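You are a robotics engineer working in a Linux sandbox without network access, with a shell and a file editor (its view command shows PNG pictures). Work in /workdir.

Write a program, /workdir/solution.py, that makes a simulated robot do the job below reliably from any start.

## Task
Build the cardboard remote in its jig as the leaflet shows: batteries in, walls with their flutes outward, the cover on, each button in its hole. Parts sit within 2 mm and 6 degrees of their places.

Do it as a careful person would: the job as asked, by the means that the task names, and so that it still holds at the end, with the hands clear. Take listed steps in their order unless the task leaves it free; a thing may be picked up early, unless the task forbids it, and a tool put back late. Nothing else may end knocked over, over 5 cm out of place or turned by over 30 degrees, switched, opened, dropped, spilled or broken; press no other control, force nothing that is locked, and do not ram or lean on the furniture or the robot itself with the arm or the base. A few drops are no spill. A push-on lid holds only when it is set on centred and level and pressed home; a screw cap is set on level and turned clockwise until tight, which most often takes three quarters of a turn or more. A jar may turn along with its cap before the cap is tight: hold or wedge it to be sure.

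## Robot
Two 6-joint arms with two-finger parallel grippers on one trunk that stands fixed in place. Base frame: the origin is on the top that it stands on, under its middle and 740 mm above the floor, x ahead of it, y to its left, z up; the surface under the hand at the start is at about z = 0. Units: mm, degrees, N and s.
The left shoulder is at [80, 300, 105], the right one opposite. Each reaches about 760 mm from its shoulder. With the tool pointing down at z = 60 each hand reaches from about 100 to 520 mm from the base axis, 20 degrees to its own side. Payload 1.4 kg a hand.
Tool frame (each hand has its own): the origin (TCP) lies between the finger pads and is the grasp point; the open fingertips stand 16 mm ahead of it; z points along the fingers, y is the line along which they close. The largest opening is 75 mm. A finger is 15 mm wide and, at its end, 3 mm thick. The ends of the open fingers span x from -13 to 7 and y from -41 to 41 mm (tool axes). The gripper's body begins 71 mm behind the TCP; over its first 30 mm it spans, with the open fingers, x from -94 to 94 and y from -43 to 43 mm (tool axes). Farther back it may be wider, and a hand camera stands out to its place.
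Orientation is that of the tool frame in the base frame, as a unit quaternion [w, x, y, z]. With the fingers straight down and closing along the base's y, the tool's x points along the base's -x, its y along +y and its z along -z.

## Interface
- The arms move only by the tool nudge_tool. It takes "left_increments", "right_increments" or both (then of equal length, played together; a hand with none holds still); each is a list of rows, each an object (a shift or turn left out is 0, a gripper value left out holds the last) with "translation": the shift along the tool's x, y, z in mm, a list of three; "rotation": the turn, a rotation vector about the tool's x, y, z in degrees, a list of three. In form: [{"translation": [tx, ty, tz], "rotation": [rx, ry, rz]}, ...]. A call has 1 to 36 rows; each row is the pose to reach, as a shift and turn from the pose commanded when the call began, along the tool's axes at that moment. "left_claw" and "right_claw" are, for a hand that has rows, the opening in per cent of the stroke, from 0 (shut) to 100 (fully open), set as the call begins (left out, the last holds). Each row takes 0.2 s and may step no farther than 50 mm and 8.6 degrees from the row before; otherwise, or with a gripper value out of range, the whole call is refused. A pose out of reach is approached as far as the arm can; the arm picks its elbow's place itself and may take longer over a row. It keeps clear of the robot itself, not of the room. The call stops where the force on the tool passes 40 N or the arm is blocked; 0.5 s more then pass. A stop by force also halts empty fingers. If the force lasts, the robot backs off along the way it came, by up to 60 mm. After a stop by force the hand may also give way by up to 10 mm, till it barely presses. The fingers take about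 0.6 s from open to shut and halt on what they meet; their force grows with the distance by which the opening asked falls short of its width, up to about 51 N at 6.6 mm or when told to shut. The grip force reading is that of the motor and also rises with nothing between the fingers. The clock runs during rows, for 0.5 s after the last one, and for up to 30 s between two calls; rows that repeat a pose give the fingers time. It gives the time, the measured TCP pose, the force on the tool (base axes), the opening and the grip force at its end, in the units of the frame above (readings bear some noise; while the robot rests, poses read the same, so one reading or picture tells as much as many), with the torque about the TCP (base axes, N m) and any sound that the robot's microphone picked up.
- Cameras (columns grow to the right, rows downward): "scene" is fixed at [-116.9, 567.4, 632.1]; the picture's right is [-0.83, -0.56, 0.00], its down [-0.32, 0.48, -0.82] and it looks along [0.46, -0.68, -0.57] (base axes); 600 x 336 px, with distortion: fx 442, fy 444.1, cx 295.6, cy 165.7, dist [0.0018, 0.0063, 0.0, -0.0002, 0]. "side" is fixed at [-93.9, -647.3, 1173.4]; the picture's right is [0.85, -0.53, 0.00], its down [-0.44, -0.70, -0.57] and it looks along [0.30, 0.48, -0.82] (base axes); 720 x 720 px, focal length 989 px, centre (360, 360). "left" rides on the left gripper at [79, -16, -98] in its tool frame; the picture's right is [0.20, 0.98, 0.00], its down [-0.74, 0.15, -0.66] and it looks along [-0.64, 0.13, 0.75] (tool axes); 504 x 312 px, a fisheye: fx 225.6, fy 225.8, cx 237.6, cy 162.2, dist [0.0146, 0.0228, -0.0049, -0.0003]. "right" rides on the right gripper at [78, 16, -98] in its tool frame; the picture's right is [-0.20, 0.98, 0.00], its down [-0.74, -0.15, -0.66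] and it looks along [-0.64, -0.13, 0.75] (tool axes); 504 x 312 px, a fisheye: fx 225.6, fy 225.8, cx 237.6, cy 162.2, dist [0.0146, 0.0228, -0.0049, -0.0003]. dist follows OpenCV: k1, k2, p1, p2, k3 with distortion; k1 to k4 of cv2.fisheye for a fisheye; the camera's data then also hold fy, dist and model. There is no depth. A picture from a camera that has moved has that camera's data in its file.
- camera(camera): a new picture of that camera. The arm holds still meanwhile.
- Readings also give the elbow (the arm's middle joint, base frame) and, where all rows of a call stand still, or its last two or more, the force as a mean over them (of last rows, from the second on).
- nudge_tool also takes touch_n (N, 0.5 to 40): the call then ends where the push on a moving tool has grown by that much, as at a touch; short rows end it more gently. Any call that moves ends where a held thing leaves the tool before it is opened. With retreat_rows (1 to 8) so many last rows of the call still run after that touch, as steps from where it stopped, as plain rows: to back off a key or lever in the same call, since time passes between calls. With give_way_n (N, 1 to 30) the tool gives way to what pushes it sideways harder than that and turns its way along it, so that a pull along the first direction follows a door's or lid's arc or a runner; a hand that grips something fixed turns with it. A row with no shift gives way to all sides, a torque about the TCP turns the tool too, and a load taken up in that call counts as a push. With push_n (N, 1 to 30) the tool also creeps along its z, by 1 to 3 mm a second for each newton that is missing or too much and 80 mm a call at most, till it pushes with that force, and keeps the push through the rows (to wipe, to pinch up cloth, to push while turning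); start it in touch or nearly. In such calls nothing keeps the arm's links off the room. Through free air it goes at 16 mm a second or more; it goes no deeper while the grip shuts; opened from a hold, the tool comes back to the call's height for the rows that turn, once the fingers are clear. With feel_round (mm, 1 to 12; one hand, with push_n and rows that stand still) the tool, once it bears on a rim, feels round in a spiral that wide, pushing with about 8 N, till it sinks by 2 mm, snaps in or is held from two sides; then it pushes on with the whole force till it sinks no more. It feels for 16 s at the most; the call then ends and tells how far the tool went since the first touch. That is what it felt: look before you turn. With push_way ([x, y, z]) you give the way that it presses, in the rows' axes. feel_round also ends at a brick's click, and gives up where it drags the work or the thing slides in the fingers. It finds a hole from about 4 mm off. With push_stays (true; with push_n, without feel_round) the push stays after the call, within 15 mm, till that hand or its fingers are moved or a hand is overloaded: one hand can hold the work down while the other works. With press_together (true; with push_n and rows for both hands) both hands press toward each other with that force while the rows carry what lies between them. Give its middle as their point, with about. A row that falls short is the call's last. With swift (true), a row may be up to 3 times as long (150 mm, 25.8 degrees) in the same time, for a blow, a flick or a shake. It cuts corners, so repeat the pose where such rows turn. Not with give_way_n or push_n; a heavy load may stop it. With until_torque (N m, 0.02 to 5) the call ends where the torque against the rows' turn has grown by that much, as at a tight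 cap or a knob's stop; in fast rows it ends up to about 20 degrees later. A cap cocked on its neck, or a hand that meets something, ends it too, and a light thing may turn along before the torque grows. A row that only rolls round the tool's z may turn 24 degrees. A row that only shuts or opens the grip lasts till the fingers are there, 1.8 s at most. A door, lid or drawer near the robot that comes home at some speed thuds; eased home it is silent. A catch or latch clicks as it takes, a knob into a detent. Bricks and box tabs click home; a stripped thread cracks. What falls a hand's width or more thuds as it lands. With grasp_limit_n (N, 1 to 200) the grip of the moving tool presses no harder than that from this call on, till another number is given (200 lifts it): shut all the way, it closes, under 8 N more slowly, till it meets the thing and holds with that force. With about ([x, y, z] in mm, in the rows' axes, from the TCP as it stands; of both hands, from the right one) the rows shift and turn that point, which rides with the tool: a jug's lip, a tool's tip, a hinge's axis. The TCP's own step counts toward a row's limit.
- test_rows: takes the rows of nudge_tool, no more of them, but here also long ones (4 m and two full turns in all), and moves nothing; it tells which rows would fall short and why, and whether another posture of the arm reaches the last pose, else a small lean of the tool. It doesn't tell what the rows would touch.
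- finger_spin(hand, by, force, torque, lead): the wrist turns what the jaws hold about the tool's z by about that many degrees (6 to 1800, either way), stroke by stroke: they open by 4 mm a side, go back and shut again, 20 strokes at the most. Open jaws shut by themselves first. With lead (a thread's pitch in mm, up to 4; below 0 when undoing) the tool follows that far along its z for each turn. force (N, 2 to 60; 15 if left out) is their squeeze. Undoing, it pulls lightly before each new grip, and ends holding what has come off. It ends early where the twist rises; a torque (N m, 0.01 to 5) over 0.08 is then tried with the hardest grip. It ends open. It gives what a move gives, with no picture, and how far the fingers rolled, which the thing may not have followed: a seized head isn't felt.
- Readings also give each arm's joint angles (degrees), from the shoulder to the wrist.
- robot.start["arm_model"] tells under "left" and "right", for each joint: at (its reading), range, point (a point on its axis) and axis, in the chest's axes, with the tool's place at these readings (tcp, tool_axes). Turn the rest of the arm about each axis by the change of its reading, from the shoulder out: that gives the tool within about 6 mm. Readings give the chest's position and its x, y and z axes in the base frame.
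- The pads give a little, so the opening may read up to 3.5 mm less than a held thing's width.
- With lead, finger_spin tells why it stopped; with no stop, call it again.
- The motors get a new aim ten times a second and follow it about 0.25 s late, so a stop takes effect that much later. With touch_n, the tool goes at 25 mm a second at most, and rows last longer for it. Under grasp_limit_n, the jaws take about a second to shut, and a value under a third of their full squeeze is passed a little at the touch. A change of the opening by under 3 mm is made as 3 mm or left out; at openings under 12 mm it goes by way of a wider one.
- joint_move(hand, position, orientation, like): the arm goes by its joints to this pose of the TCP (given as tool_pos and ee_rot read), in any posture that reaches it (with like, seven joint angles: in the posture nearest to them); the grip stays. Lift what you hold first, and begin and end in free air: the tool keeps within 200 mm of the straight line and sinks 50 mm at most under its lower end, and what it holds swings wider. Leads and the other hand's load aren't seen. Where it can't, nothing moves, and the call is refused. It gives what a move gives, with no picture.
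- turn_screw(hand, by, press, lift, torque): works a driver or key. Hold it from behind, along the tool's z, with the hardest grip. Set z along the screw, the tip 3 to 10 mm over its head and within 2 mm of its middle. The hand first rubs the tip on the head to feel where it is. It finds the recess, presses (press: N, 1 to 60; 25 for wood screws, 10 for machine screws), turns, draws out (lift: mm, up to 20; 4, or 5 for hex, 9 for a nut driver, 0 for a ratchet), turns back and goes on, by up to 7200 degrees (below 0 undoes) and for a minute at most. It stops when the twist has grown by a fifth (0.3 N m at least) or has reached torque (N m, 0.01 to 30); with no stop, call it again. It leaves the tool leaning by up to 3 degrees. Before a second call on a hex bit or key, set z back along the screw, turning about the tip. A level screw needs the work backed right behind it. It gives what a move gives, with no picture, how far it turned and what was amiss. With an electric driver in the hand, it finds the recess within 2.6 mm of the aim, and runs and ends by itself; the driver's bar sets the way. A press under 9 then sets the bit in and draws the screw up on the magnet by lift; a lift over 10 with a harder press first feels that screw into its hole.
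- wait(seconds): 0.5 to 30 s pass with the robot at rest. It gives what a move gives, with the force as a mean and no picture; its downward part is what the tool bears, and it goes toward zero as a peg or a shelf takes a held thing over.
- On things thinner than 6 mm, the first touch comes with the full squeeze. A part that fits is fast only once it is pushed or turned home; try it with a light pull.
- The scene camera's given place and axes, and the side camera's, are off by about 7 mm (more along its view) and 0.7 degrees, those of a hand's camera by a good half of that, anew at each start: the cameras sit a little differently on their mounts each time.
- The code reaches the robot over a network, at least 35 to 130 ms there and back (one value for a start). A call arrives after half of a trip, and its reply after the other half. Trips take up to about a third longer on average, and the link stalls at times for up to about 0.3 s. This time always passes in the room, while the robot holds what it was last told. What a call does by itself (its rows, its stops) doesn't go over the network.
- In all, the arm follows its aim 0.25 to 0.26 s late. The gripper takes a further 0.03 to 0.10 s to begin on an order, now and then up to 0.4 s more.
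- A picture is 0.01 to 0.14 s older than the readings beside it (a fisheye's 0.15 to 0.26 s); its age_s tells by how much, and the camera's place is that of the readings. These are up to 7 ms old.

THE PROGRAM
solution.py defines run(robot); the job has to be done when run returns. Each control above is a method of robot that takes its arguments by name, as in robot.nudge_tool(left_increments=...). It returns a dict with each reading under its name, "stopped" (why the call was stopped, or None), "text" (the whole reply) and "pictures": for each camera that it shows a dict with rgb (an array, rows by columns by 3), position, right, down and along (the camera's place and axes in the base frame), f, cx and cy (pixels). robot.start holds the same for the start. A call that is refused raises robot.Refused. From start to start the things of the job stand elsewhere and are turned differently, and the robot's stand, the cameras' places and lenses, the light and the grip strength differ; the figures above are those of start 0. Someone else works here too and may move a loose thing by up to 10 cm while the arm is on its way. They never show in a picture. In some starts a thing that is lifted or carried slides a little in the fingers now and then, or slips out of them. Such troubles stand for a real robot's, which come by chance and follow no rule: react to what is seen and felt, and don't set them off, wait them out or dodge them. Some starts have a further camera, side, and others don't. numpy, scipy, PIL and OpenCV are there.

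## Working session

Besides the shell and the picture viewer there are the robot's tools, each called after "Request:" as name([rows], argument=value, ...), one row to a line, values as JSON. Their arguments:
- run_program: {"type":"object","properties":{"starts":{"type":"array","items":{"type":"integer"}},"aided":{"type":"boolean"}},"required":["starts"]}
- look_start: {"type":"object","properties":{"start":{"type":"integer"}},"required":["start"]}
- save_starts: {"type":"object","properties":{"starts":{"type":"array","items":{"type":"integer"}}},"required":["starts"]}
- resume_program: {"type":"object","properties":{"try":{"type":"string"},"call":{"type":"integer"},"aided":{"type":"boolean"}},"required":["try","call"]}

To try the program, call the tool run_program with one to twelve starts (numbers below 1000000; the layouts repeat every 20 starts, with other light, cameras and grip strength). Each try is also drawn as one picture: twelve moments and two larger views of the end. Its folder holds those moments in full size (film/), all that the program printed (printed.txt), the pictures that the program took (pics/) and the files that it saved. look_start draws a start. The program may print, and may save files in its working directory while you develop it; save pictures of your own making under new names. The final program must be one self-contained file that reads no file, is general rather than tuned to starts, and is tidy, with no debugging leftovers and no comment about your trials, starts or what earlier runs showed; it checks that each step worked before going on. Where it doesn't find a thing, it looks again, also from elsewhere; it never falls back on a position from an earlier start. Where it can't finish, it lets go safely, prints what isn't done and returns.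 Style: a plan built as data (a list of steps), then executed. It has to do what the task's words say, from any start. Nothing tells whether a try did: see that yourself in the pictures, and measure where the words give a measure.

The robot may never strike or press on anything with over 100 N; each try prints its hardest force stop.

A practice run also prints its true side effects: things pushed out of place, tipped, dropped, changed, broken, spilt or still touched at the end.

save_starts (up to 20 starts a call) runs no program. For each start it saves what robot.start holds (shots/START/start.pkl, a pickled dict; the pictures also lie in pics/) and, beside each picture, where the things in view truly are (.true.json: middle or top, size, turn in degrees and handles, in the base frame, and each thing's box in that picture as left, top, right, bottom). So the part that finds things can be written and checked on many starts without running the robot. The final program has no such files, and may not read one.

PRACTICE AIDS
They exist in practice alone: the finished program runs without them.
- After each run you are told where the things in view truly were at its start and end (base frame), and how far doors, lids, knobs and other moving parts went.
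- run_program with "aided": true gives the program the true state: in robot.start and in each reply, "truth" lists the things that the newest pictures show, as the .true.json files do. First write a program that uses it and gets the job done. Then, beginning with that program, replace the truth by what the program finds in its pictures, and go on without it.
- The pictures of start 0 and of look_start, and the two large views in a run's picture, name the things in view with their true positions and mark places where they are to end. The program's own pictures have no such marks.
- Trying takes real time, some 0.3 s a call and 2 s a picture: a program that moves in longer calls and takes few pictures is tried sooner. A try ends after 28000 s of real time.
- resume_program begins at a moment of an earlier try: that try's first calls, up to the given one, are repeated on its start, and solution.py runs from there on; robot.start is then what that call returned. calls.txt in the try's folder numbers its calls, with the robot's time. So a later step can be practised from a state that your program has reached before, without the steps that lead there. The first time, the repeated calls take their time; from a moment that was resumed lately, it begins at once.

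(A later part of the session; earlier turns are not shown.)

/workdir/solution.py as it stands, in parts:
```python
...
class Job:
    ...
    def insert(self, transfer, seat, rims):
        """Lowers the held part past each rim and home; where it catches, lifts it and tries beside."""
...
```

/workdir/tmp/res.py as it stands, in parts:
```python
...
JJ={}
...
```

```bash
cd /workdir && cat src/60_job.py
```

```text
# ---------------------------------------------------------------- the job

class Seat(NamedTuple):
    """Where a part belongs, in the frame of the base or of the cover."""
    name: str
    shape: Shape
    on: Shape
    place: tuple
    yaw: float


# Where the left hand looks from (x, y, z, heading); the right hand mirrors it.
SURVEY = [(-60, 300, 110, 0), (-60, 130, 100, 0), (-20, 120, 100, -90), (110, 200, 100, -90), (90, 280, 100, 0),
          (50, 280, 100, -90), (-30, 350, 100, -80), (-90, 290, 100, -80), (-70, 300, 100, 70)]
OUTSKIRTS = [(-70, 410, 110, 0), (90, 410, 110, 0), (170, 300, 110, 0), (110, 60, 110, 0), (-140, 30, 110, -70),
             (-160, 140, 110, -90)]
# Sideways offsets at which a part that has caught on a rim is tried again.
PROBES = [(0.0, 0.0)] * 2 + [(0.55 * k ** 0.5 * np.cos(2.4 * k), 0.55 * k ** 0.5 * np.sin(2.4 * k)) for k in range(1, 9)]
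# Sides from which parts are looked at; for each, the camera's possible offsets from right above.
AROUND = ([(-55, 0)], [(20, -50)], [(20, 50)])
AROUND_WALL = ([(-70, 0)], [(70, 0), (70, -30), (70, 30)], [(35, -60)], [(35, 60)])
SIDES = ([(-50, 25), (-50, -25)], [(20, 45), (20, -45), (0, 50), (0, -50)])


class Job:
    """The actions that the plan is made of."""

    def __init__(self, robot, shapes):
        self.arms = [Arm(robot, "right"), Arm(robot, "left")]
        self.bench = Bench([Thing(shape) for shape in sorted([BASE, *shapes], key=lambda shape: -shape.half.max())])
        self.working = None
        self.filled = {}

    # -- looking

    def use(self, arm):
        """Moves the other arm out of the way."""
        if self.working not in (None, arm):
            self.working.travel(self.working.true_base() @ tool_pose((230, self.working.side * 340, 110), 0))
        self.working = arm

    def look_from(self, arm, tool, wide=False):
        """The view with the tool at this pose, in a list; none if the arm does not get there."""
        self.use(arm)
        try:
            arm.travel(tool, 0)
        except Trouble:
            return []
        return [arm.look(wide=wide)]

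    def views_from(self, stations, arm):
        views, planner = [], Planner(self.arms, self.bench)
        for x, y, z, yaw in stations:
            for nearer, lean in itertools.product((0, 15, 30, 45, 60), (0, 10, 20)):
                tool = tool_pose((x - nearer, arm.side * y, z - nearer / 4), arm.side * yaw, lean)
                if arm.angles_for(tool) is not None and not planner.is_cramped(arm, tool):
                    views += self.look_from(arm, tool, wide=True)
                    break
        return views

    def view_from(self, place, offsets):
        """A close view of a place with the camera at one of these offsets from right above it, in a list; or none."""
        choices = []
        for arm, offset, yaw, lean in itertools.product(self.arms, offsets, range(-120, 121, 30), (0, 10, 20, 30)):
            sight = np.array([*offset[:2], 155.0])
            tool = tool_pose(place + sight, yaw, lean) @ pose(-arm.mount[:3, 3])
            ahead, aside = np.degrees(np.arcsin(unit(sight) @ tool[:3, :2]))
            if -8 < ahead < 22 and abs(aside) < 35:
                cost = lean + 0.05 * abs(yaw) + 0.5 * abs(ahead - 10) + 30 * (arm is not self.working)
                choices.append((cost, arm, tool))
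        planner = Planner(self.arms, self.bench)
        stations = ((arm, tool) for _, arm, tool in sorted(choices, key=lambda choice: choice[0])
                    if planner.is_free(None, raised(tool, -8), 0) and planner.strain(arm, raised(tool, -25)) < np.inf
                    and not planner.is_cramped(arm, tool))
        for arm, tool in itertools.islice(stations, 3):
            for view in self.look_from(arm, tool):
                if view.on_grid or not well_on_mat(place, 20):
                    return [view]
        return []

    def views_of(self, shape, place):
        """Close views of a place from all round."""
        return [view for offsets in (AROUND_WALL if shape.kind == "wall" else AROUND) for view in self.view_from(place, offsets)]

    def find(self, thing, place=None):
        """Finds a thing anew: around a place, then all over the table. What is found is checked from near by."""
        for stations in ([], SURVEY, SURVEY + OUTSKIRTS, SURVEY[::-1] + OUTSKIRTS)[place is None:]:
            views = [view for arm in self.arms for view in self.views_from(stations, arm)] or self.views_of(thing.shape, place)
            others = [other for other in self.bench.things if stations and not other.seated]
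            self.bench.search(others or [thing], views)
            if thing.frame is not None and (stations or np.linalg.norm(thing.frame[:3, 3] - place) > 30):
                self.bench.search([thing], self.views_of(thing.shape, thing.frame[:3, 3]) + views * (thing.shape.kind == "wall"))
            say('find', thing.shape.kind, len(stations), brief(thing.frame), TRACE[-3:])  # dev
            if thing.frame is not None:
                return
        raise Trouble("it is nowhere to be seen")

    def follow(self, thing, view):
        """Checks that a thing is still where it was, and corrects its pose. A wall seen edge on tells too little."""
        if thing.shape.kind != "wall":
            spread = np.minimum(self.bench.freedom(thing, thing.frame), (3, 3, 0.05, 0.3, 0.3, 10))
            frame, score = self.bench.refit(thing, [view], thing.frame, spread)
            say('follow', gap(frame, thing.frame), round(score, 2), view.on_grid)  # dev
            if score < 0.18:
                raise Trouble("it is no longer where it was")
            thing.frame = frame

    def watch(self, transfer, seat, loaded=True):
        """Looks with the thing in hand: the tool's pose, and that of the cover if the seat is in it, are known anew."""
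        _, thing, arm, _, _, _ = transfer
        view = arm.look(loaded)
        thing.frame = arm.tool @ thing.held
        if not transfer.is_held():
            raise Trouble("it slipped out of the fingers")
        if seat and seat.on is COVER:
            cover = self.bench.first(COVER)
            frame, score = self.bench.refit(cover, [view], cover.frame, (2, 2, 0.05, 0.05, 0.05, 1))
            say('cover', gap(frame, self.seat_pose(LID)), round(score, 2))  # dev
            cover.frame = frame if score > 0.35 else cover.frame
        return view

    def slide_by_sight(self, thing, view):
        """How far a battery or the cover has slid down in the fingers."""
        slides = np.arange(0, 12, 0.5)
        scores = match([view], thing.shape, thing.frame, (), -slides[:, None] * UP)
        slide = slides[scores.argmax()]
        return slide if slide >= 2 and scores.max() > max(scores[0] + 0.15, 0.35) else 0.0

    def slide_by_touch(self, transfer, seat):
        """How far a wall has slid down in the fingers: it is set down on the base beside its slots."""
        _, thing, arm, _, _, goal = transfer
        beside = goal @ pose((0, -3.2, TABS) if thing.shape is SHORT_WALL else (5, 0, TABS)) @ inverse(thing.held)
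        height = gap(arm.tool, beside)[2] + TABS + 2.5
        arm.creep(raised(arm.tool, TABS + 2.5), 2, 0)
        arm.creep(raised(beside, height), 1, 4)
        arm.creep(raised(beside, -4), 0.7, 4)
        self.watch(transfer, seat)
        return gap(arm.tool, beside)[2]

    def gauge(self, transfer, seat, by_touch=False):
        """Allows for a part's having slid down in the fingers, and returns by how much. A button's slide is harmless."""
        _, thing, arm, _, _, _ = transfer
        view, slide = self.watch(transfer, seat, thing.seated), 0.0
        if thing.shape in (BATTERY, COVER):
            slide = self.slide_by_sight(thing, view)
        elif thing.shape.kind == "wall" and by_touch:
            slide = np.clip(self.slide_by_touch(transfer, seat), 0, 9)
        if slide or by_touch: say('SLID', slide)  # dev
        thing.frame = raised(thing.frame, -slide)
        thing.held = inverse(arm.tool) @ thing.frame
        return slide

    # -- handling

    def pick(self, transfer):
        """Shuts the fingers on a thing, and notes how it is held."""
        _, thing, arm, width, take, _ = transfer
        grip, planner = inverse(thing.frame) @ take, Planner(self.arms, self.bench)
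        opening = next((width + room for room in (20, 14, 10) if planner.is_free(thing, take, width + room + 3)), width + 7)
        self.use(arm)
        arm.arrive(raised(take, 24), opening=opening)
        self.follow(thing, arm.look())
        bias = np.zeros(3)
        for allowed in (1.3, 1.3, 1.6, 2.0, 2.4):
            arm.creep(moved(thing.frame @ grip, -bias), 3, 10)
            self.follow(thing, arm.look())
            miss = gap(arm.tool, thing.frame @ grip)[:3]
            say('at', gap(arm.tool, thing.frame @ grip))  # dev
            if np.linalg.norm(miss * (1, 1, 0.8)) < allowed:
                break
            bias += 0.4 * np.clip(miss, -3, 3)
        else:
            raise Trouble("the fingers do not get down to it")
        arm.set_fingers(0, HANDLING[thing.shape.kind].force)
        if arm.width > width + 1.5:
            say('SHUT AGAIN', arm.width)  # dev
            arm.set_fingers(arm.width + 3.3)
            arm.creep(raised(arm.tool, 1.5), 1, 6)
            arm.set_fingers(0, HANDLING[thing.shape.kind].force)
        view = arm.look(loaded=True)
        say('shut', arm.width, width, gap(arm.tool, thing.frame @ grip))  # dev
        if not transfer.is_held():
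            raise Trouble("the fingers did not get it")
        off = inverse(view.tool) @ thing.frame @ grip
        held = pose(off[:3, 3] * (1, 0, 1), turn_of(off) * (0, 1, 0)) @ inverse(grip)
        spread = np.kron(np.eye(2), view.tool[:3, :3]) * (2, 0.1, 0.02, 0.2, 0.04, 0.3)
        frame, score = self.bench.refit(thing, [view], view.tool @ held, spread)
        say('inhand0', gap(inverse(view.tool) @ frame, held), round(score, 2))  # dev
        thing.held = inverse(view.tool) @ frame if thing.shape.kind != "wall" and score > 0.3 else held

    def bring(self, transfer, height):
        """Carries a thing to so high over its goal."""
        _, thing, arm, _, _, goal = transfer
        arm.play(arm.shaking(arm.line(raised(thing.frame @ inverse(thing.held), 10), 2.5), 0))
        thing.frame = None
        arm.arrive(raised(goal @ inverse(thing.held), height), 20)

    def home(self, transfer, seat):
        """The tool's pose when the held part sits in its seat."""
        return self.nearest_goal(seat, transfer.goal) @ inverse(transfer.thing.held)

    def lower(self, transfer, seat, level, aside):
        """Lowers the held part to a level over its seat, or below 0 presses it home; returns how far off it stays."""
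        arm, aim = transfer.arm, moved(self.home(transfer, seat), (*aside, 0))
        over = arm.line(raised(aim, min(gap(arm.tool, aim)[2] + 2, level + 6.5) if level > 0 else level), 1.0)
        arm.play(arm.shaking(over + arm.line(raised(aim, level), 0.5, over[-1]), 4))
        self.watch(transfer, seat)
        for depth in (15, 40) if level < 0 else ():
            if 1.0 < gap(arm.tool, aim)[2] < HANDLING[seat.shape.kind].rim - 0.7:
                arm.creep(raised(aim, -depth), 2, 2)
                arm.creep(raised(aim, level), 4, 2)
                self.watch(transfer, seat)
                say('pushed', depth)  # dev
        say('lower', level, aside, gap(arm.tool, self.home(transfer, seat)))  # dev
        return gap(arm.tool, aim)[:3]

    def insert(self, transfer, seat, rims):
        """Lowers the held part past each rim and home; where it catches, lifts it and tries beside."""
        arm, carrier = transfer.arm, self.bench.first(seat.on)
        levels = [rim - 4 for rim in rims] + [-3.0] * (seat.on is BASE)
        probes, probe, bias, step, catches, gauged = list(PROBES), np.zeros(2), np.zeros(2), 0, 0, False
        while step < len(levels):
            off = self.lower(transfer, seat, levels[step], probe - bias)
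            if off[2] < max(levels[step] + 2.2, 1.4):
                probe, step = np.zeros(2), step + 1
                continue
            catches += levels[step] < TABS
            if not gauged and (catches == 3 or levels[step] < 0):
                gauged = True
                if self.gauge(transfer, seat, by_touch=True) > 1.0:
                    probes = list(PROBES)
            arm.creep(raised(arm.tool_at(arm.aim), gap(arm.tool, arm.tool_at(arm.aim))[2] + 2.5), 2, 0)
            if not probes:
                raise Trouble("it does not go in")
            bias = 0.8 * bias + 0.4 * np.clip(off[:2] - bias, -1.5, 1.5)
            probe, step = np.array(probes.pop(0)), min(step, max(len(rims) - 1, 0))
        if seat.on is COVER:
            carrier.frame = moved(carrier.frame, np.clip(gap(self.seat_pose(LID), carrier.frame)[:3], -2, 2))
        arm.creep(raised(self.home(transfer, seat), HANDLING[seat.shape.kind].release), 1.5, 6)

    def centre(self, arm, thing, goal):
        """Shifts the held cover, which has some play on the walls, to the middle."""
        for _ in range(6):
            frame, score = self.bench.refit(thing, [arm.look(loaded=True)], goal, (2, 2, 0.1, 0.1, 0.1, 1))
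            off = gap(goal, frame) * (1, 1, 0, 0, 0, 1)
            say('centre', off, score)  # dev
            if np.linalg.norm(off * (1, 1, 0, 0, 0, 1.2)) < 0.5 or score < 0.35:
                return
            arm.creep(moved(arm.tool_at(arm.aim), 0.7 * off[:3], 0.7 * off[3:]), 1, 8)

    def release(self, arm, opening):
        """Opens the fingers, a little at first so that they do not flick the thing away, and lifts the hand."""
        if opening > arm.width + 6.5:
            arm.set_fingers(arm.width + 3.3)
        arm.set_fingers(max(opening, arm.width))
        arm.rise(22)

    def move(self, transfer, seat=None):
        """Carries out a transfer: into a seat, or else onto the mat. What does not get there is put back."""
        _, thing, arm, width, _, goal = transfer
        take = transfer.take  # dev
        rims = [16.0] * (thing.shape is SHORT_WALL) + [HANDLING[thing.shape.kind].rim] if seat else [2.0]
        say('====', seat.name if seat else 'relay', arm.hand, round(transfer.cost), 'from', brief(thing.frame), 'to', brief(goal), 'lean', round(lean_of(take)), 'yaw', round(heading(-take[:3, 0])))  # dev
        self.pick(transfer)
        origin = thing.frame
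        try:
            if thing.seated:
                rims = []
                arm.creep(raised(goal @ inverse(thing.held), 1.5), 1, 2)
            else:
                self.bring(transfer, rims[0] + 8)
            self.gauge(transfer, seat)
            if seat:
                self.insert(transfer, seat, rims)
            else:
                arm.creep(goal @ inverse(thing.held), 1)
        except Trouble:
            if transfer.is_held() and not thing.seated:
                arm.arrive(raised(origin @ inverse(thing.held), 12), 20)
                arm.look()
                arm.creep(origin @ inverse(thing.held), 0.7)
            raise
        if seat is LID:
            self.centre(arm, thing, goal)
        self.release(arm, width + (4.5 if seat and seat.on is COVER else 9))
        thing.frame = self.nearest_goal(seat, goal) if seat else goal

    # -- checking

    def seat_pose(self, seat):
        return self.bench.first(seat.on).frame @ pose(seat.place, (0, 0, seat.yaw))

    def goals(self, seat):
        """All poses in which a part sits right."""
        period = max(seat.shape.period, 30)
        return [self.seat_pose(seat) @ pose(turn=(0, 0, yaw)) for yaw in range(0, 360, period)]

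    def nearest_goal(self, seat, frame):
        return min(self.goals(seat), key=lambda goal: np.linalg.norm(gap(goal, frame)[3:]))

    def measure(self, seat, given=()):
        """The pose of a placed part as the given views or else closer ones show it, or None; and its gap from the seat."""
        thing = self.filled[seat]
        goal = self.nearest_goal(seat, thing.frame)
        views = given or self.views_of(seat.shape, goal[:3, 3])
        spread = {"battery": (1, 1, 1, 1, 0.1, 1), "cover": (3, 3, 1, 1, 1, 1),
                  "round": (0.3, 0.3, 2, 1, 1, 0.1)}.get(seat.shape.kind, (0.3, 0.3, 2, 1, 1, 3))
        boxes = self.bench.boxes(goal[:3, 3], 120, thing) + [JIG, PAD]
        fits = [self.bench.refit(thing, views, raised(goal, height), spread) if seat is LID
                else fit(views, seat.shape, raised(goal, height), spread, boxes) for height in (0, 4, 8, 13)]
        frame, score = max(fits, key=lambda found: found[1] - 0.005 * found[0][2, 3])
        say('measure', seat.name, gap(frame, goal), round(score, 2))  # dev
        if score > 0.28:
            return frame, gap(frame, goal)
        return self.measure(seat) if given else (None, np.full(6, np.inf))

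    def wall_lean(self, seat):
        """How far a placed wall's top is out from where it belongs, by its outer edge as seen from over the inside."""
        goal, covered = self.seat_pose(seat), self.bench.first(COVER).seated
        inward, along = goal[:3, 1] * (4 if covered else 45), goal[:3, 0]
        outward = np.arange(-7, 11, 0.25)
        xs, ys = np.meshgrid(np.linspace(-0.4, 0.4, 21) * seat.shape.half[0], -1.5 - outward)
        for view in self.view_from(goal[:3, 3], [inward + step * along for step in (0, -30, 30, -70, 70)]):
            pixels = view.project(carry(goal, np.dstack([xs, ys, np.full(xs.shape, 8.0)])))
            card = np.median(sum(paint_at(view, pixels, PAINTS.index(paint)) for paint in ("card", "red")), axis=1)
            fall = card[:-8] - card[8:]
            lean = outward[4:-4][fall.argmax()]
            say('lean', seat.name, lean, round(float(fall.max()), 2), ''.join(str(int(c * 9.9)) for c in card[::2]), view.eye.round())  # dev
            if covered:
                return lean if lean > 4.5 and fall.max() > 0.3 else 0.0
            return lean if fall.max() > 0.25 else np.inf
        return 0.0

    # -- putting right

    def seated_grip(self, seat):
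        """How to take hold of a part that is in its seat."""
        thing = self.filled[seat]
        thing.frame = self.seat_pose(seat)
        transfer = Planner(self.arms, self.bench).best([thing], [thing.frame])
        if transfer is None:
            raise Trouble("no hand gets to it")
        return transfer

    def straighten(self, seat):
        """Takes a leaning wall between the fingers, which stands it up, and presses it down."""
        _, thing, arm, width, take, _ = self.seated_grip(seat)
        self.use(arm)
        arm.arrive(raised(take, 16), opening=width + 20)
        arm.look()
        arm.creep(raised(take, 2), 2, 10)
        for opening in (width + 10, width + 4):
            arm.set_fingers(opening)
        arm.set_fingers(0, HANDLING["wall"].force)
        thing.seated = arm.width > width - 2
        arm.creep(raised(take, -4), 1, 0)
        arm.creep(raised(take, 2), 1.5, 10)
        self.release(arm, width + 9)

    def poke(self, start, end, headings):
        """Moves the shut fingertips from one point to another and back."""
        planner = Planner(self.arms, self.bench)
        tools = [(lean, arm, tool_pose(start, yaw, lean) @ pose((-lean / 6, 0, -TIP)))
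                 for lean, arm, yaw in itertools.product((0, 15, 30), self.arms, headings)]
        _, arm, tool = min(tools, key=lambda choice: choice[0] + planner.strain(*choice[1:]))
        self.use(arm)
        arm.arrive(raised(tool, 16), opening=0)
        arm.look()
        arm.creep(tool, 3, 0)
        arm.creep(moved(tool, end - start), 1, 4)
        arm.creep(tool, 3, 0)
        arm.rise(22)

    def press(self, seat):
        """Presses down a part that stands proud."""
        thing = self.filled[seat]
        top = thing.frame[:3, 3] + UP * seat.shape.half[2]
        self.poke(top + 8 * UP, top + UP * (gap(self.seat_pose(seat), thing.frame)[2] - 8), (0, 90, -90))

    def shift_cover(self, seat):
        """Takes up the cover and sets it down in this seat. Where a wall might be pinched too, the grip is shallow."""
        cover = self.filled[LID]
        lying, transfer = cover.frame, self.seated_grip(LID)
        take, cover.frame = lying @ inverse(cover.frame) @ transfer.take, lying
        if seat is not LID or abs(gap(lying, transfer.goal)[0]) > 2.5:
            take = raised(take, transfer.goal[2, 3] - 1.2 - carry(take, FINGER_OUTLINE * (1, 0, 1))[:, 2].min())
        self.move(transfer._replace(take=take, goal=self.seat_pose(seat)), seat)

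    def squeeze(self):
        """Pushes the cover and the long walls in from both sides."""
        _, _, arm, width, take, _ = self.seated_grip(LID)
        self.use(arm)
        arm.arrive(raised(take, 24), opening=width + 17)
        arm.look()
        arm.creep(raised(take, -2), 2, 8)
        for room in (13, 9, 5, 0, 9):
            arm.set_fingers(width + room)
        arm.rise(22)

    def tuck(self, seat):
        """Stands up a wall that leans out from under the cover: the cover is laid over it, and both are pushed in."""
        self.shift_cover(LID._replace(place=(*4.0 * np.sign(seat.place[:2]), LID.place[2])))
        if seat.shape is LONG_WALL:
            self.squeeze()
        else:
            self.poke(*carry(self.seat_pose(seat), [(0, -22, 1.5), (0, -7.5, 1.5)]), (seat.yaw, seat.yaw + 180))
        self.filled[LID].frame = self.seat_pose(LID)

    # -- the plan's actions

    def survey(self):
        """Finds the jig and all parts."""
        views = []
        for arm in self.arms:
            self.use(arm)
            arm.find_itself()
            views += self.views_from(SURVEY, arm)
        base = self.bench.first(BASE)
        base.frame, score = fit(views, BASE, pose((0, 0, BASE_Z)), (3, 3, 0.01, 0.01, 0.01, 2))
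        base.seated = True
        if score < LIKELY:
            raise Trouble("the base is not in the jig")
        self.bench.note_leaflet(views)
        say('leaflet', self.bench.leaflet, brief(base.frame))  # dev
        self.bench.search([thing for thing in self.bench.things if not thing.seated], views)
        self.bench.note_stands()
        for thing in self.bench.things: say('found', thing.shape.kind, PAINTS[thing.shape.colour], brief(thing.frame), round(thing.score, 2))  # dev

    def choose(self, things, seat, relayed):
        """The next transfer toward a seat, and whether it ends there. An awkward one is split in two."""
        planner = Planner(self.arms, self.bench)
        direct = planner.best(things, self.goals(seat), 0, HANDLING[seat.shape.kind].release)
        if direct and (relayed or direct.cost < 60 or seat.on is BASE):
            return direct, True
        relay = planner.relay(direct.thing if direct else things[0])
        return (direct, True) if direct and not (relay and relay.cost < direct.cost - 20) else (relay, False)

    def place(self, seat):
        """Puts a part into its seat, standing it up or bringing it nearer first if need be."""
        things = [thing for thing in self.bench.things if thing.shape is seat.shape and not thing.seated]
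        relayed = False
        for _ in range(9):
            if all(thing.frame is None for thing in things):
                self.find(things[0])
            known = [thing for thing in things if thing.frame is not None]
            transfer, direct = self.choose(known, seat, relayed)
            if transfer is None:
                say('no transfer', brief(known[0].frame))  # dev
                self.find(known[0], known[0].frame[:3, 3])
                continue
            _, thing, arm, width, _, goal = transfer
            try:
                self.move(transfer, seat if direct else None)
                relayed, done = not direct, direct
            except Trouble as trouble:
                print(f"The {seat.name}: {trouble}; looking again.")
                say('TROUBLE', trouble)  # dev
                thing.failed.append(transfer)
                self.release(arm, width + 7)
                done = False
            place = np.r_[carry(arm.tool, (0, 0, TIP))[:2], 18]
            self.filled[seat] = thing
            if done or (direct and np.linalg.norm(place - goal[:3, 3]) < 40 and self.fell_in(seat, goal)):
                thing.seated = True
                return
            self.find(thing, place)
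        raise Trouble("it could not be put in")

    def fell_in(self, seat, goal):
        """Whether a part that was lost over its seat shows there."""
        self.filled[seat].frame = goal
        if seat.shape.kind == "wall":
            return self.wall_lean(seat) < np.inf
        return self.measure(seat)[1][2] < 3

    def check(self, seats, play=1.0):
        """Looks at placed parts, and puts right what does not sit well. The cover may be off its middle by the play."""
        faulty = []
        for slack in (0, 0, 0.3, 0.5, 0.6, 0.6, 0.6):
            for seat in sorted(faulty, key=lambda seat: seat is not LID):
                print(f"The {seat.name} does not sit well; putting it right.")
                self.mend(seat)
            views = [view for y, offsets in itertools.product((60, -50), SIDES)
                     if any(seat.shape.kind != "wall" and abs(seat.place[1] - y) < 80 for seat in seats)
                     for view in self.view_from(np.array([0, y, 25.0]), offsets)]
            faulty = [seat for seat in seats if not self.sits_well(seat, views, play, slack)]
            if not faulty:
                return
            if LID in faulty and not self.filled[LID].seated:
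                faulty = [LID]  # a cover that lies askew hides the walls
        raise Trouble("not sitting well: " + ", ".join(seat.name for seat in faulty))

    def sits_well(self, seat, views, play, slack):
        """Whether a part sits well. Its pose is noted, and whether it counts as seated at all."""
        if seat.shape.kind == "wall":
            return abs(self.wall_lean(seat)) < 1.8 + slack
        thing = self.filled[seat]
        thing.frame, off = self.measure(seat, views)
        aside, tilt = np.linalg.norm(off[:2]) + np.radians(abs(off[5])) * 0.7 * seat.shape.half.max(), np.linalg.norm(off[3:5])
        if aside < (play if seat is LID else 1.8) + slack and off[2] < 1.8 + slack and max(tilt, abs(off[5])) < 5:
            thing.frame = moved(thing.frame, -off[:3] * UP, -off[3:] * (1, 1, 0))
            return True
        buttoned = any(other.on is COVER and self.filled[other].seated for other in self.filled)
        thing.seated = (off[2] < 1.8 or buttoned) if seat is LID else 1 < off[2] < 9 and aside < 2
        if thing.seated and thing.frame is None:
            thing.frame = self.seat_pose(seat)
        return False

    def mend(self, seat):
        """Puts right a part that does not sit well."""
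        thing, covered = self.filled[seat], self.bench.first(COVER).seated
        say('MEND', seat.name, thing.seated)  # dev
        try:
            if seat.shape.kind == "wall":
                (self.tuck if covered else self.straighten)(seat)
            elif seat is LID and covered:
                self.shift_cover(seat)
            elif thing.seated:
                self.press(seat)
        except Trouble as trouble:
            print(f"The {seat.name}: {trouble}.")
            say('TROUBLE', trouble)  # dev
            self.release(self.working, self.working.width + 9)
        if not thing.seated:
            if seat.shape.kind == "wall" or thing.frame is None:
                self.find(thing, self.seat_pose(seat)[:3, 3])
            self.place(seat)

    def withdraw(self):
        self.use(None)
```

```bash
cd /workdir
cat > tmp/t70.py <<'E'
import sys,glob,pickle,numpy as np
sys.path.insert(0,'tmp')
from res import JJ
for R in sorted(glob.glob('runs/0[123][0-9]_*')):
    try: L=pickle.load(open(R+'/log.pkl','rb'))
    except Exception as e: continue
    J=JJ[int(R.split('start')[1])%20]
    seq=[]
    for i,(n,k,r) in enumerate(L):
        if isinstance(r,dict) and r.get('truth'):
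            b=sorted(tuple((np.array(t['centre'])-J).round(1)) for t in r['truth'] if t['name']=='battery' and abs(t['centre'][0]-J[0])<16 and t['centre'][2]<22)
            if len(b)==2 and (not seq or seq[-1][1]!=b): seq.append((i,b))
    if seq: print(R[5:], ' | '.join(f"{i}:"+' '.join('%g,%g'%x[:2] for x in b) for i,b in [seq[0],seq[-1]]), len(seq))
E
python tmp/t70.py 2>&1 | tail -70
```

```text
011_start100 72:-10,69 10,70 | 159:-10,69 10,69 12
011_start102 72:-11,70 10,69 | 76:-11,69 10,70 3
011_start109 74:-11,70 10,70 | 76:-10,70 10,70 2
011_start114 72:-10,69 10,70 | 77:-9,70 10,70 4
012_start102 71:-11,69 10,70 | 170:-10,69 10,69 7
012_start103 71:-9,70 11,70 | 162:-10,69 11,69 9
012_start107 77:-10,70 10,70 | 763:-11,69 9,68 14
012_start108 71:-10,69 10,69 | 185:-10,69 10,69 8
012_start109 71:-10,70 10,70 | 153:-10,69 10,69 4
012_start110 71:-10,69 10,70 | 159:-10,68 10,68 7
012_start114 71:-10,69 11,70 | 180:-10,70 11,68 9
012_start118 75:-10,70 11,70 | 169:-11,69 10,69 10
016_start109 80:-11,70 10,70 | 421:-9,68 11,68 11
016_start127 80:-10,69 10,69 | 184:-10,68 11,68 9
016_start131 69:-10,69 10,70 | 95:-10,70 10,70 6
016_start139 72:-10,70 9,70 | 76:-11,70 9,70 2
017_start109 0:-9,68 11,68 | 264:-9,70 11,70 3
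018_start201 82:-11,70 9,69 | 180:-11,69 10,69 10
018_start204 87:-11,70 10,70 | 182:-10,68 11,68 8
018_start205 85:-10,70 10,70 | 186:-10,68 11,68 10
018_start206 81:-10,69 10,70 | 172:-10,70 10,69 7
018_start207 89:-10,69 9,70 | 214:-11,69 10,68 10
018_start211 79:-10,70 10,69 | 179:-10,69 10,69 4
018_start212 85:-10,68 10,69 | 570:-10,69 10,68 16
018_start219 82:-11,69 9,70 | 183:-10,69 10,69 11
019_start202 85:-10,71 10,70 | 203:-10,69 10,69 16
019_start208 80:-11,69 10,71 | 171:-11,69 10,69 5
019_start213 115:-9,70 11,71 | 154:-10,70 10,71 4
019_start215 123:-10,69 11,70 | 160:-10,70 11,71 4
019_start216 83:-11,69 10,70 | 278:-10,70 10,70 13
019_start217 78:-11,70 9,71 | 268:-10,70 10,71 28
020_start223 123:-11,70 11,69 | 340:-10,70 11,70 10
020_start227 94:-9,69 11,71 | 189:-10,69 10,69 12
020_start228 82:-10,70 10,70 | 177:-10,69 10,69 5
020_start233 117:-10,69 11,69 | 299:-10,69 9,69 8
020_start234 145:-10,71 10,68 | 404:-10,69 10,69 14
021_start227 0:-10,69 10,69 | 140:-10,69 10,68 2
026_start240 78:-11,69 10,70 | 184:-9,68 10,68 15
026_start241 86:-10,71 10,70 | 216:-11,71 9,71 12
026_start249 87:-10,69 10,69 | 710:-8,66 12,67 62
026_start259 84:-10,69 9,70 | 207:-10,71 10,69 9
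030_start15 82:-10,70 10,70 | 187:-10,69 10,69 12
030_start254 98:-10,69 10,70 | 225:-10,69 11,69 11
030_start506 81:-10,70 10,71 | 174:-10,68 9,71 7
030_start516 85:-11,70 11,70 | 260:-10,69 10,69 7
030_start530 93:-11,69 10,68 | 217:-10,68 9,69 11
030_start533 85:-9,70 11,70 | 195:-10,69 10,70 11
030_start547 91:-11,70 9,69 | 182:-11,68 9,68 4
030_start556 81:-10,70 11,71 | 172:-10,69 10,69 8
```

View /workdir/start0/pics/000_side.png

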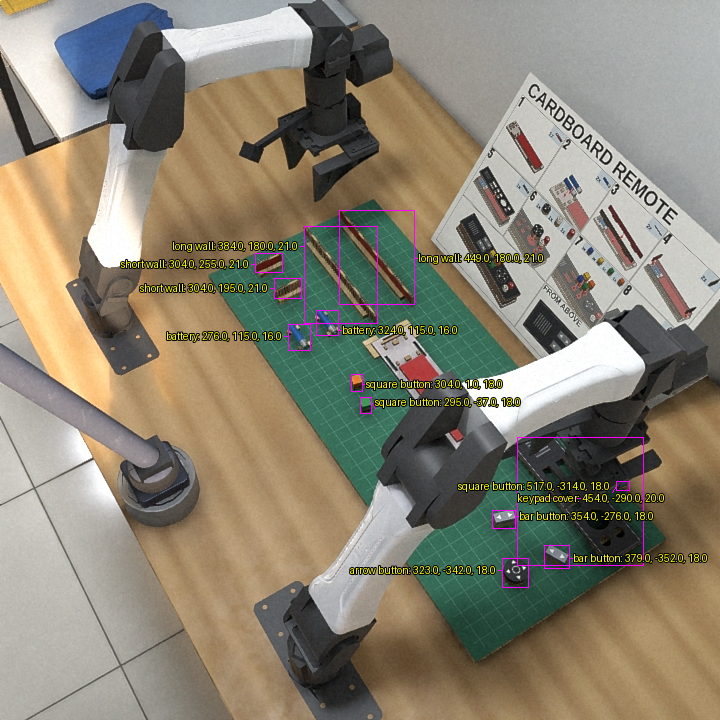

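```bash
cd /workdir && grep -h "measure .* battery" runs/030_*/say.txt | sed 's/  */ /g' | cut -c1-110; grep -n -i "bay\|^BATTERY\|^BASE" -A2 solution.py | head -40; cp solution.py final_v4.py; md5sum solution.py
```

```text
[94 v31 t168] measure far battery [-0.76 0.4 0.45 -0.3 -0. -0.21] 0.78
[94 v31 t168] measure near battery [ 0.07 1.14 0.64 -0.49 0.01 0.08] 0.78
[112 v31 t180] measure far battery [ 0.54 0.67 0.33 -1.13 -0. -0.02] 0.71
[112 v31 t180] measure near battery [ 0.28 0.69 -0.15 -0.46 0. -0.17] 0.67
[93 v32 t186] measure far battery [-0.46 1.65 0.46 -0.33 -0. -0.08] 0.65
[93 v32 t186] measure near battery [ 0.45 1.43 0.24 -0.41 0. 0.09] 0.7
[97 v32 t176] measure far battery [ 0.06 0.39 0.49 -0.31 -0. 0.07] 0.79
[97 v32 t176] measure near battery [-0.1 0.56 0.39 -0.05 0.01 -0.22] 0.78
[105 v32 t186] measure far battery [-0.74 -0.97 0.17 -0.63 -0. -0.44] 0.67
[105 v32 t186] measure near battery [-0.19 1.17 0.37 -0.51 0.01 0.05] 0.68
[99 v31 t171] measure far battery [ 0.58 0.82 0.62 0.01 -0. -0.03] 0.77
[99 v31 t171] measure near battery [ 1.09 -0.35 0.36 -0.24 0.01 -0.05] 0.77
[103 v31 t194] measure far battery [-0.99 -0.45 0.29 -0.74 -0. -0.32] 0.75
[103 v31 t194] measure near battery [-0.33 0.43 0.23 -0.52 0.01 -0.25] 0.76
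[93 v31 t172] measure far battery [ 0.39 1.3 0.28 -0.59 -0. 0.33] 0.73
[93 v31 t172] measure near battery [ 0.43 1.08 0.29 -0.22 0.01 -0.26] 0.74
446:BASE_Z = 14.5
447-BUTTON_Z = -1.9
448-
449:BASE = Shape("base", level_faces([oblong(58, 210)], 0, "grey")
450-             + level_faces([oblong(4.8, 30, (x, y)) for x in (-24.3, 24.3) for y in (-60, 60)]
451-                           + [oblong(24, 4.8, (0, y)) for y in (-100.3, 100.3)], 0, "hole")
--
458:BATTERY = Shape("battery", [(carry(pose(turn=(0, 90, 0)), face), paint)
459-                            for face, paint in prism(disc(10.4), (-22, 11, 22), ("blue", "grey"))], "blue")
460-LONG_WALL, SHORT_WALL = wall(204.6), wall(43.0)
faea92631d3cfe5a729d9010b008cd1b  solution.py
```

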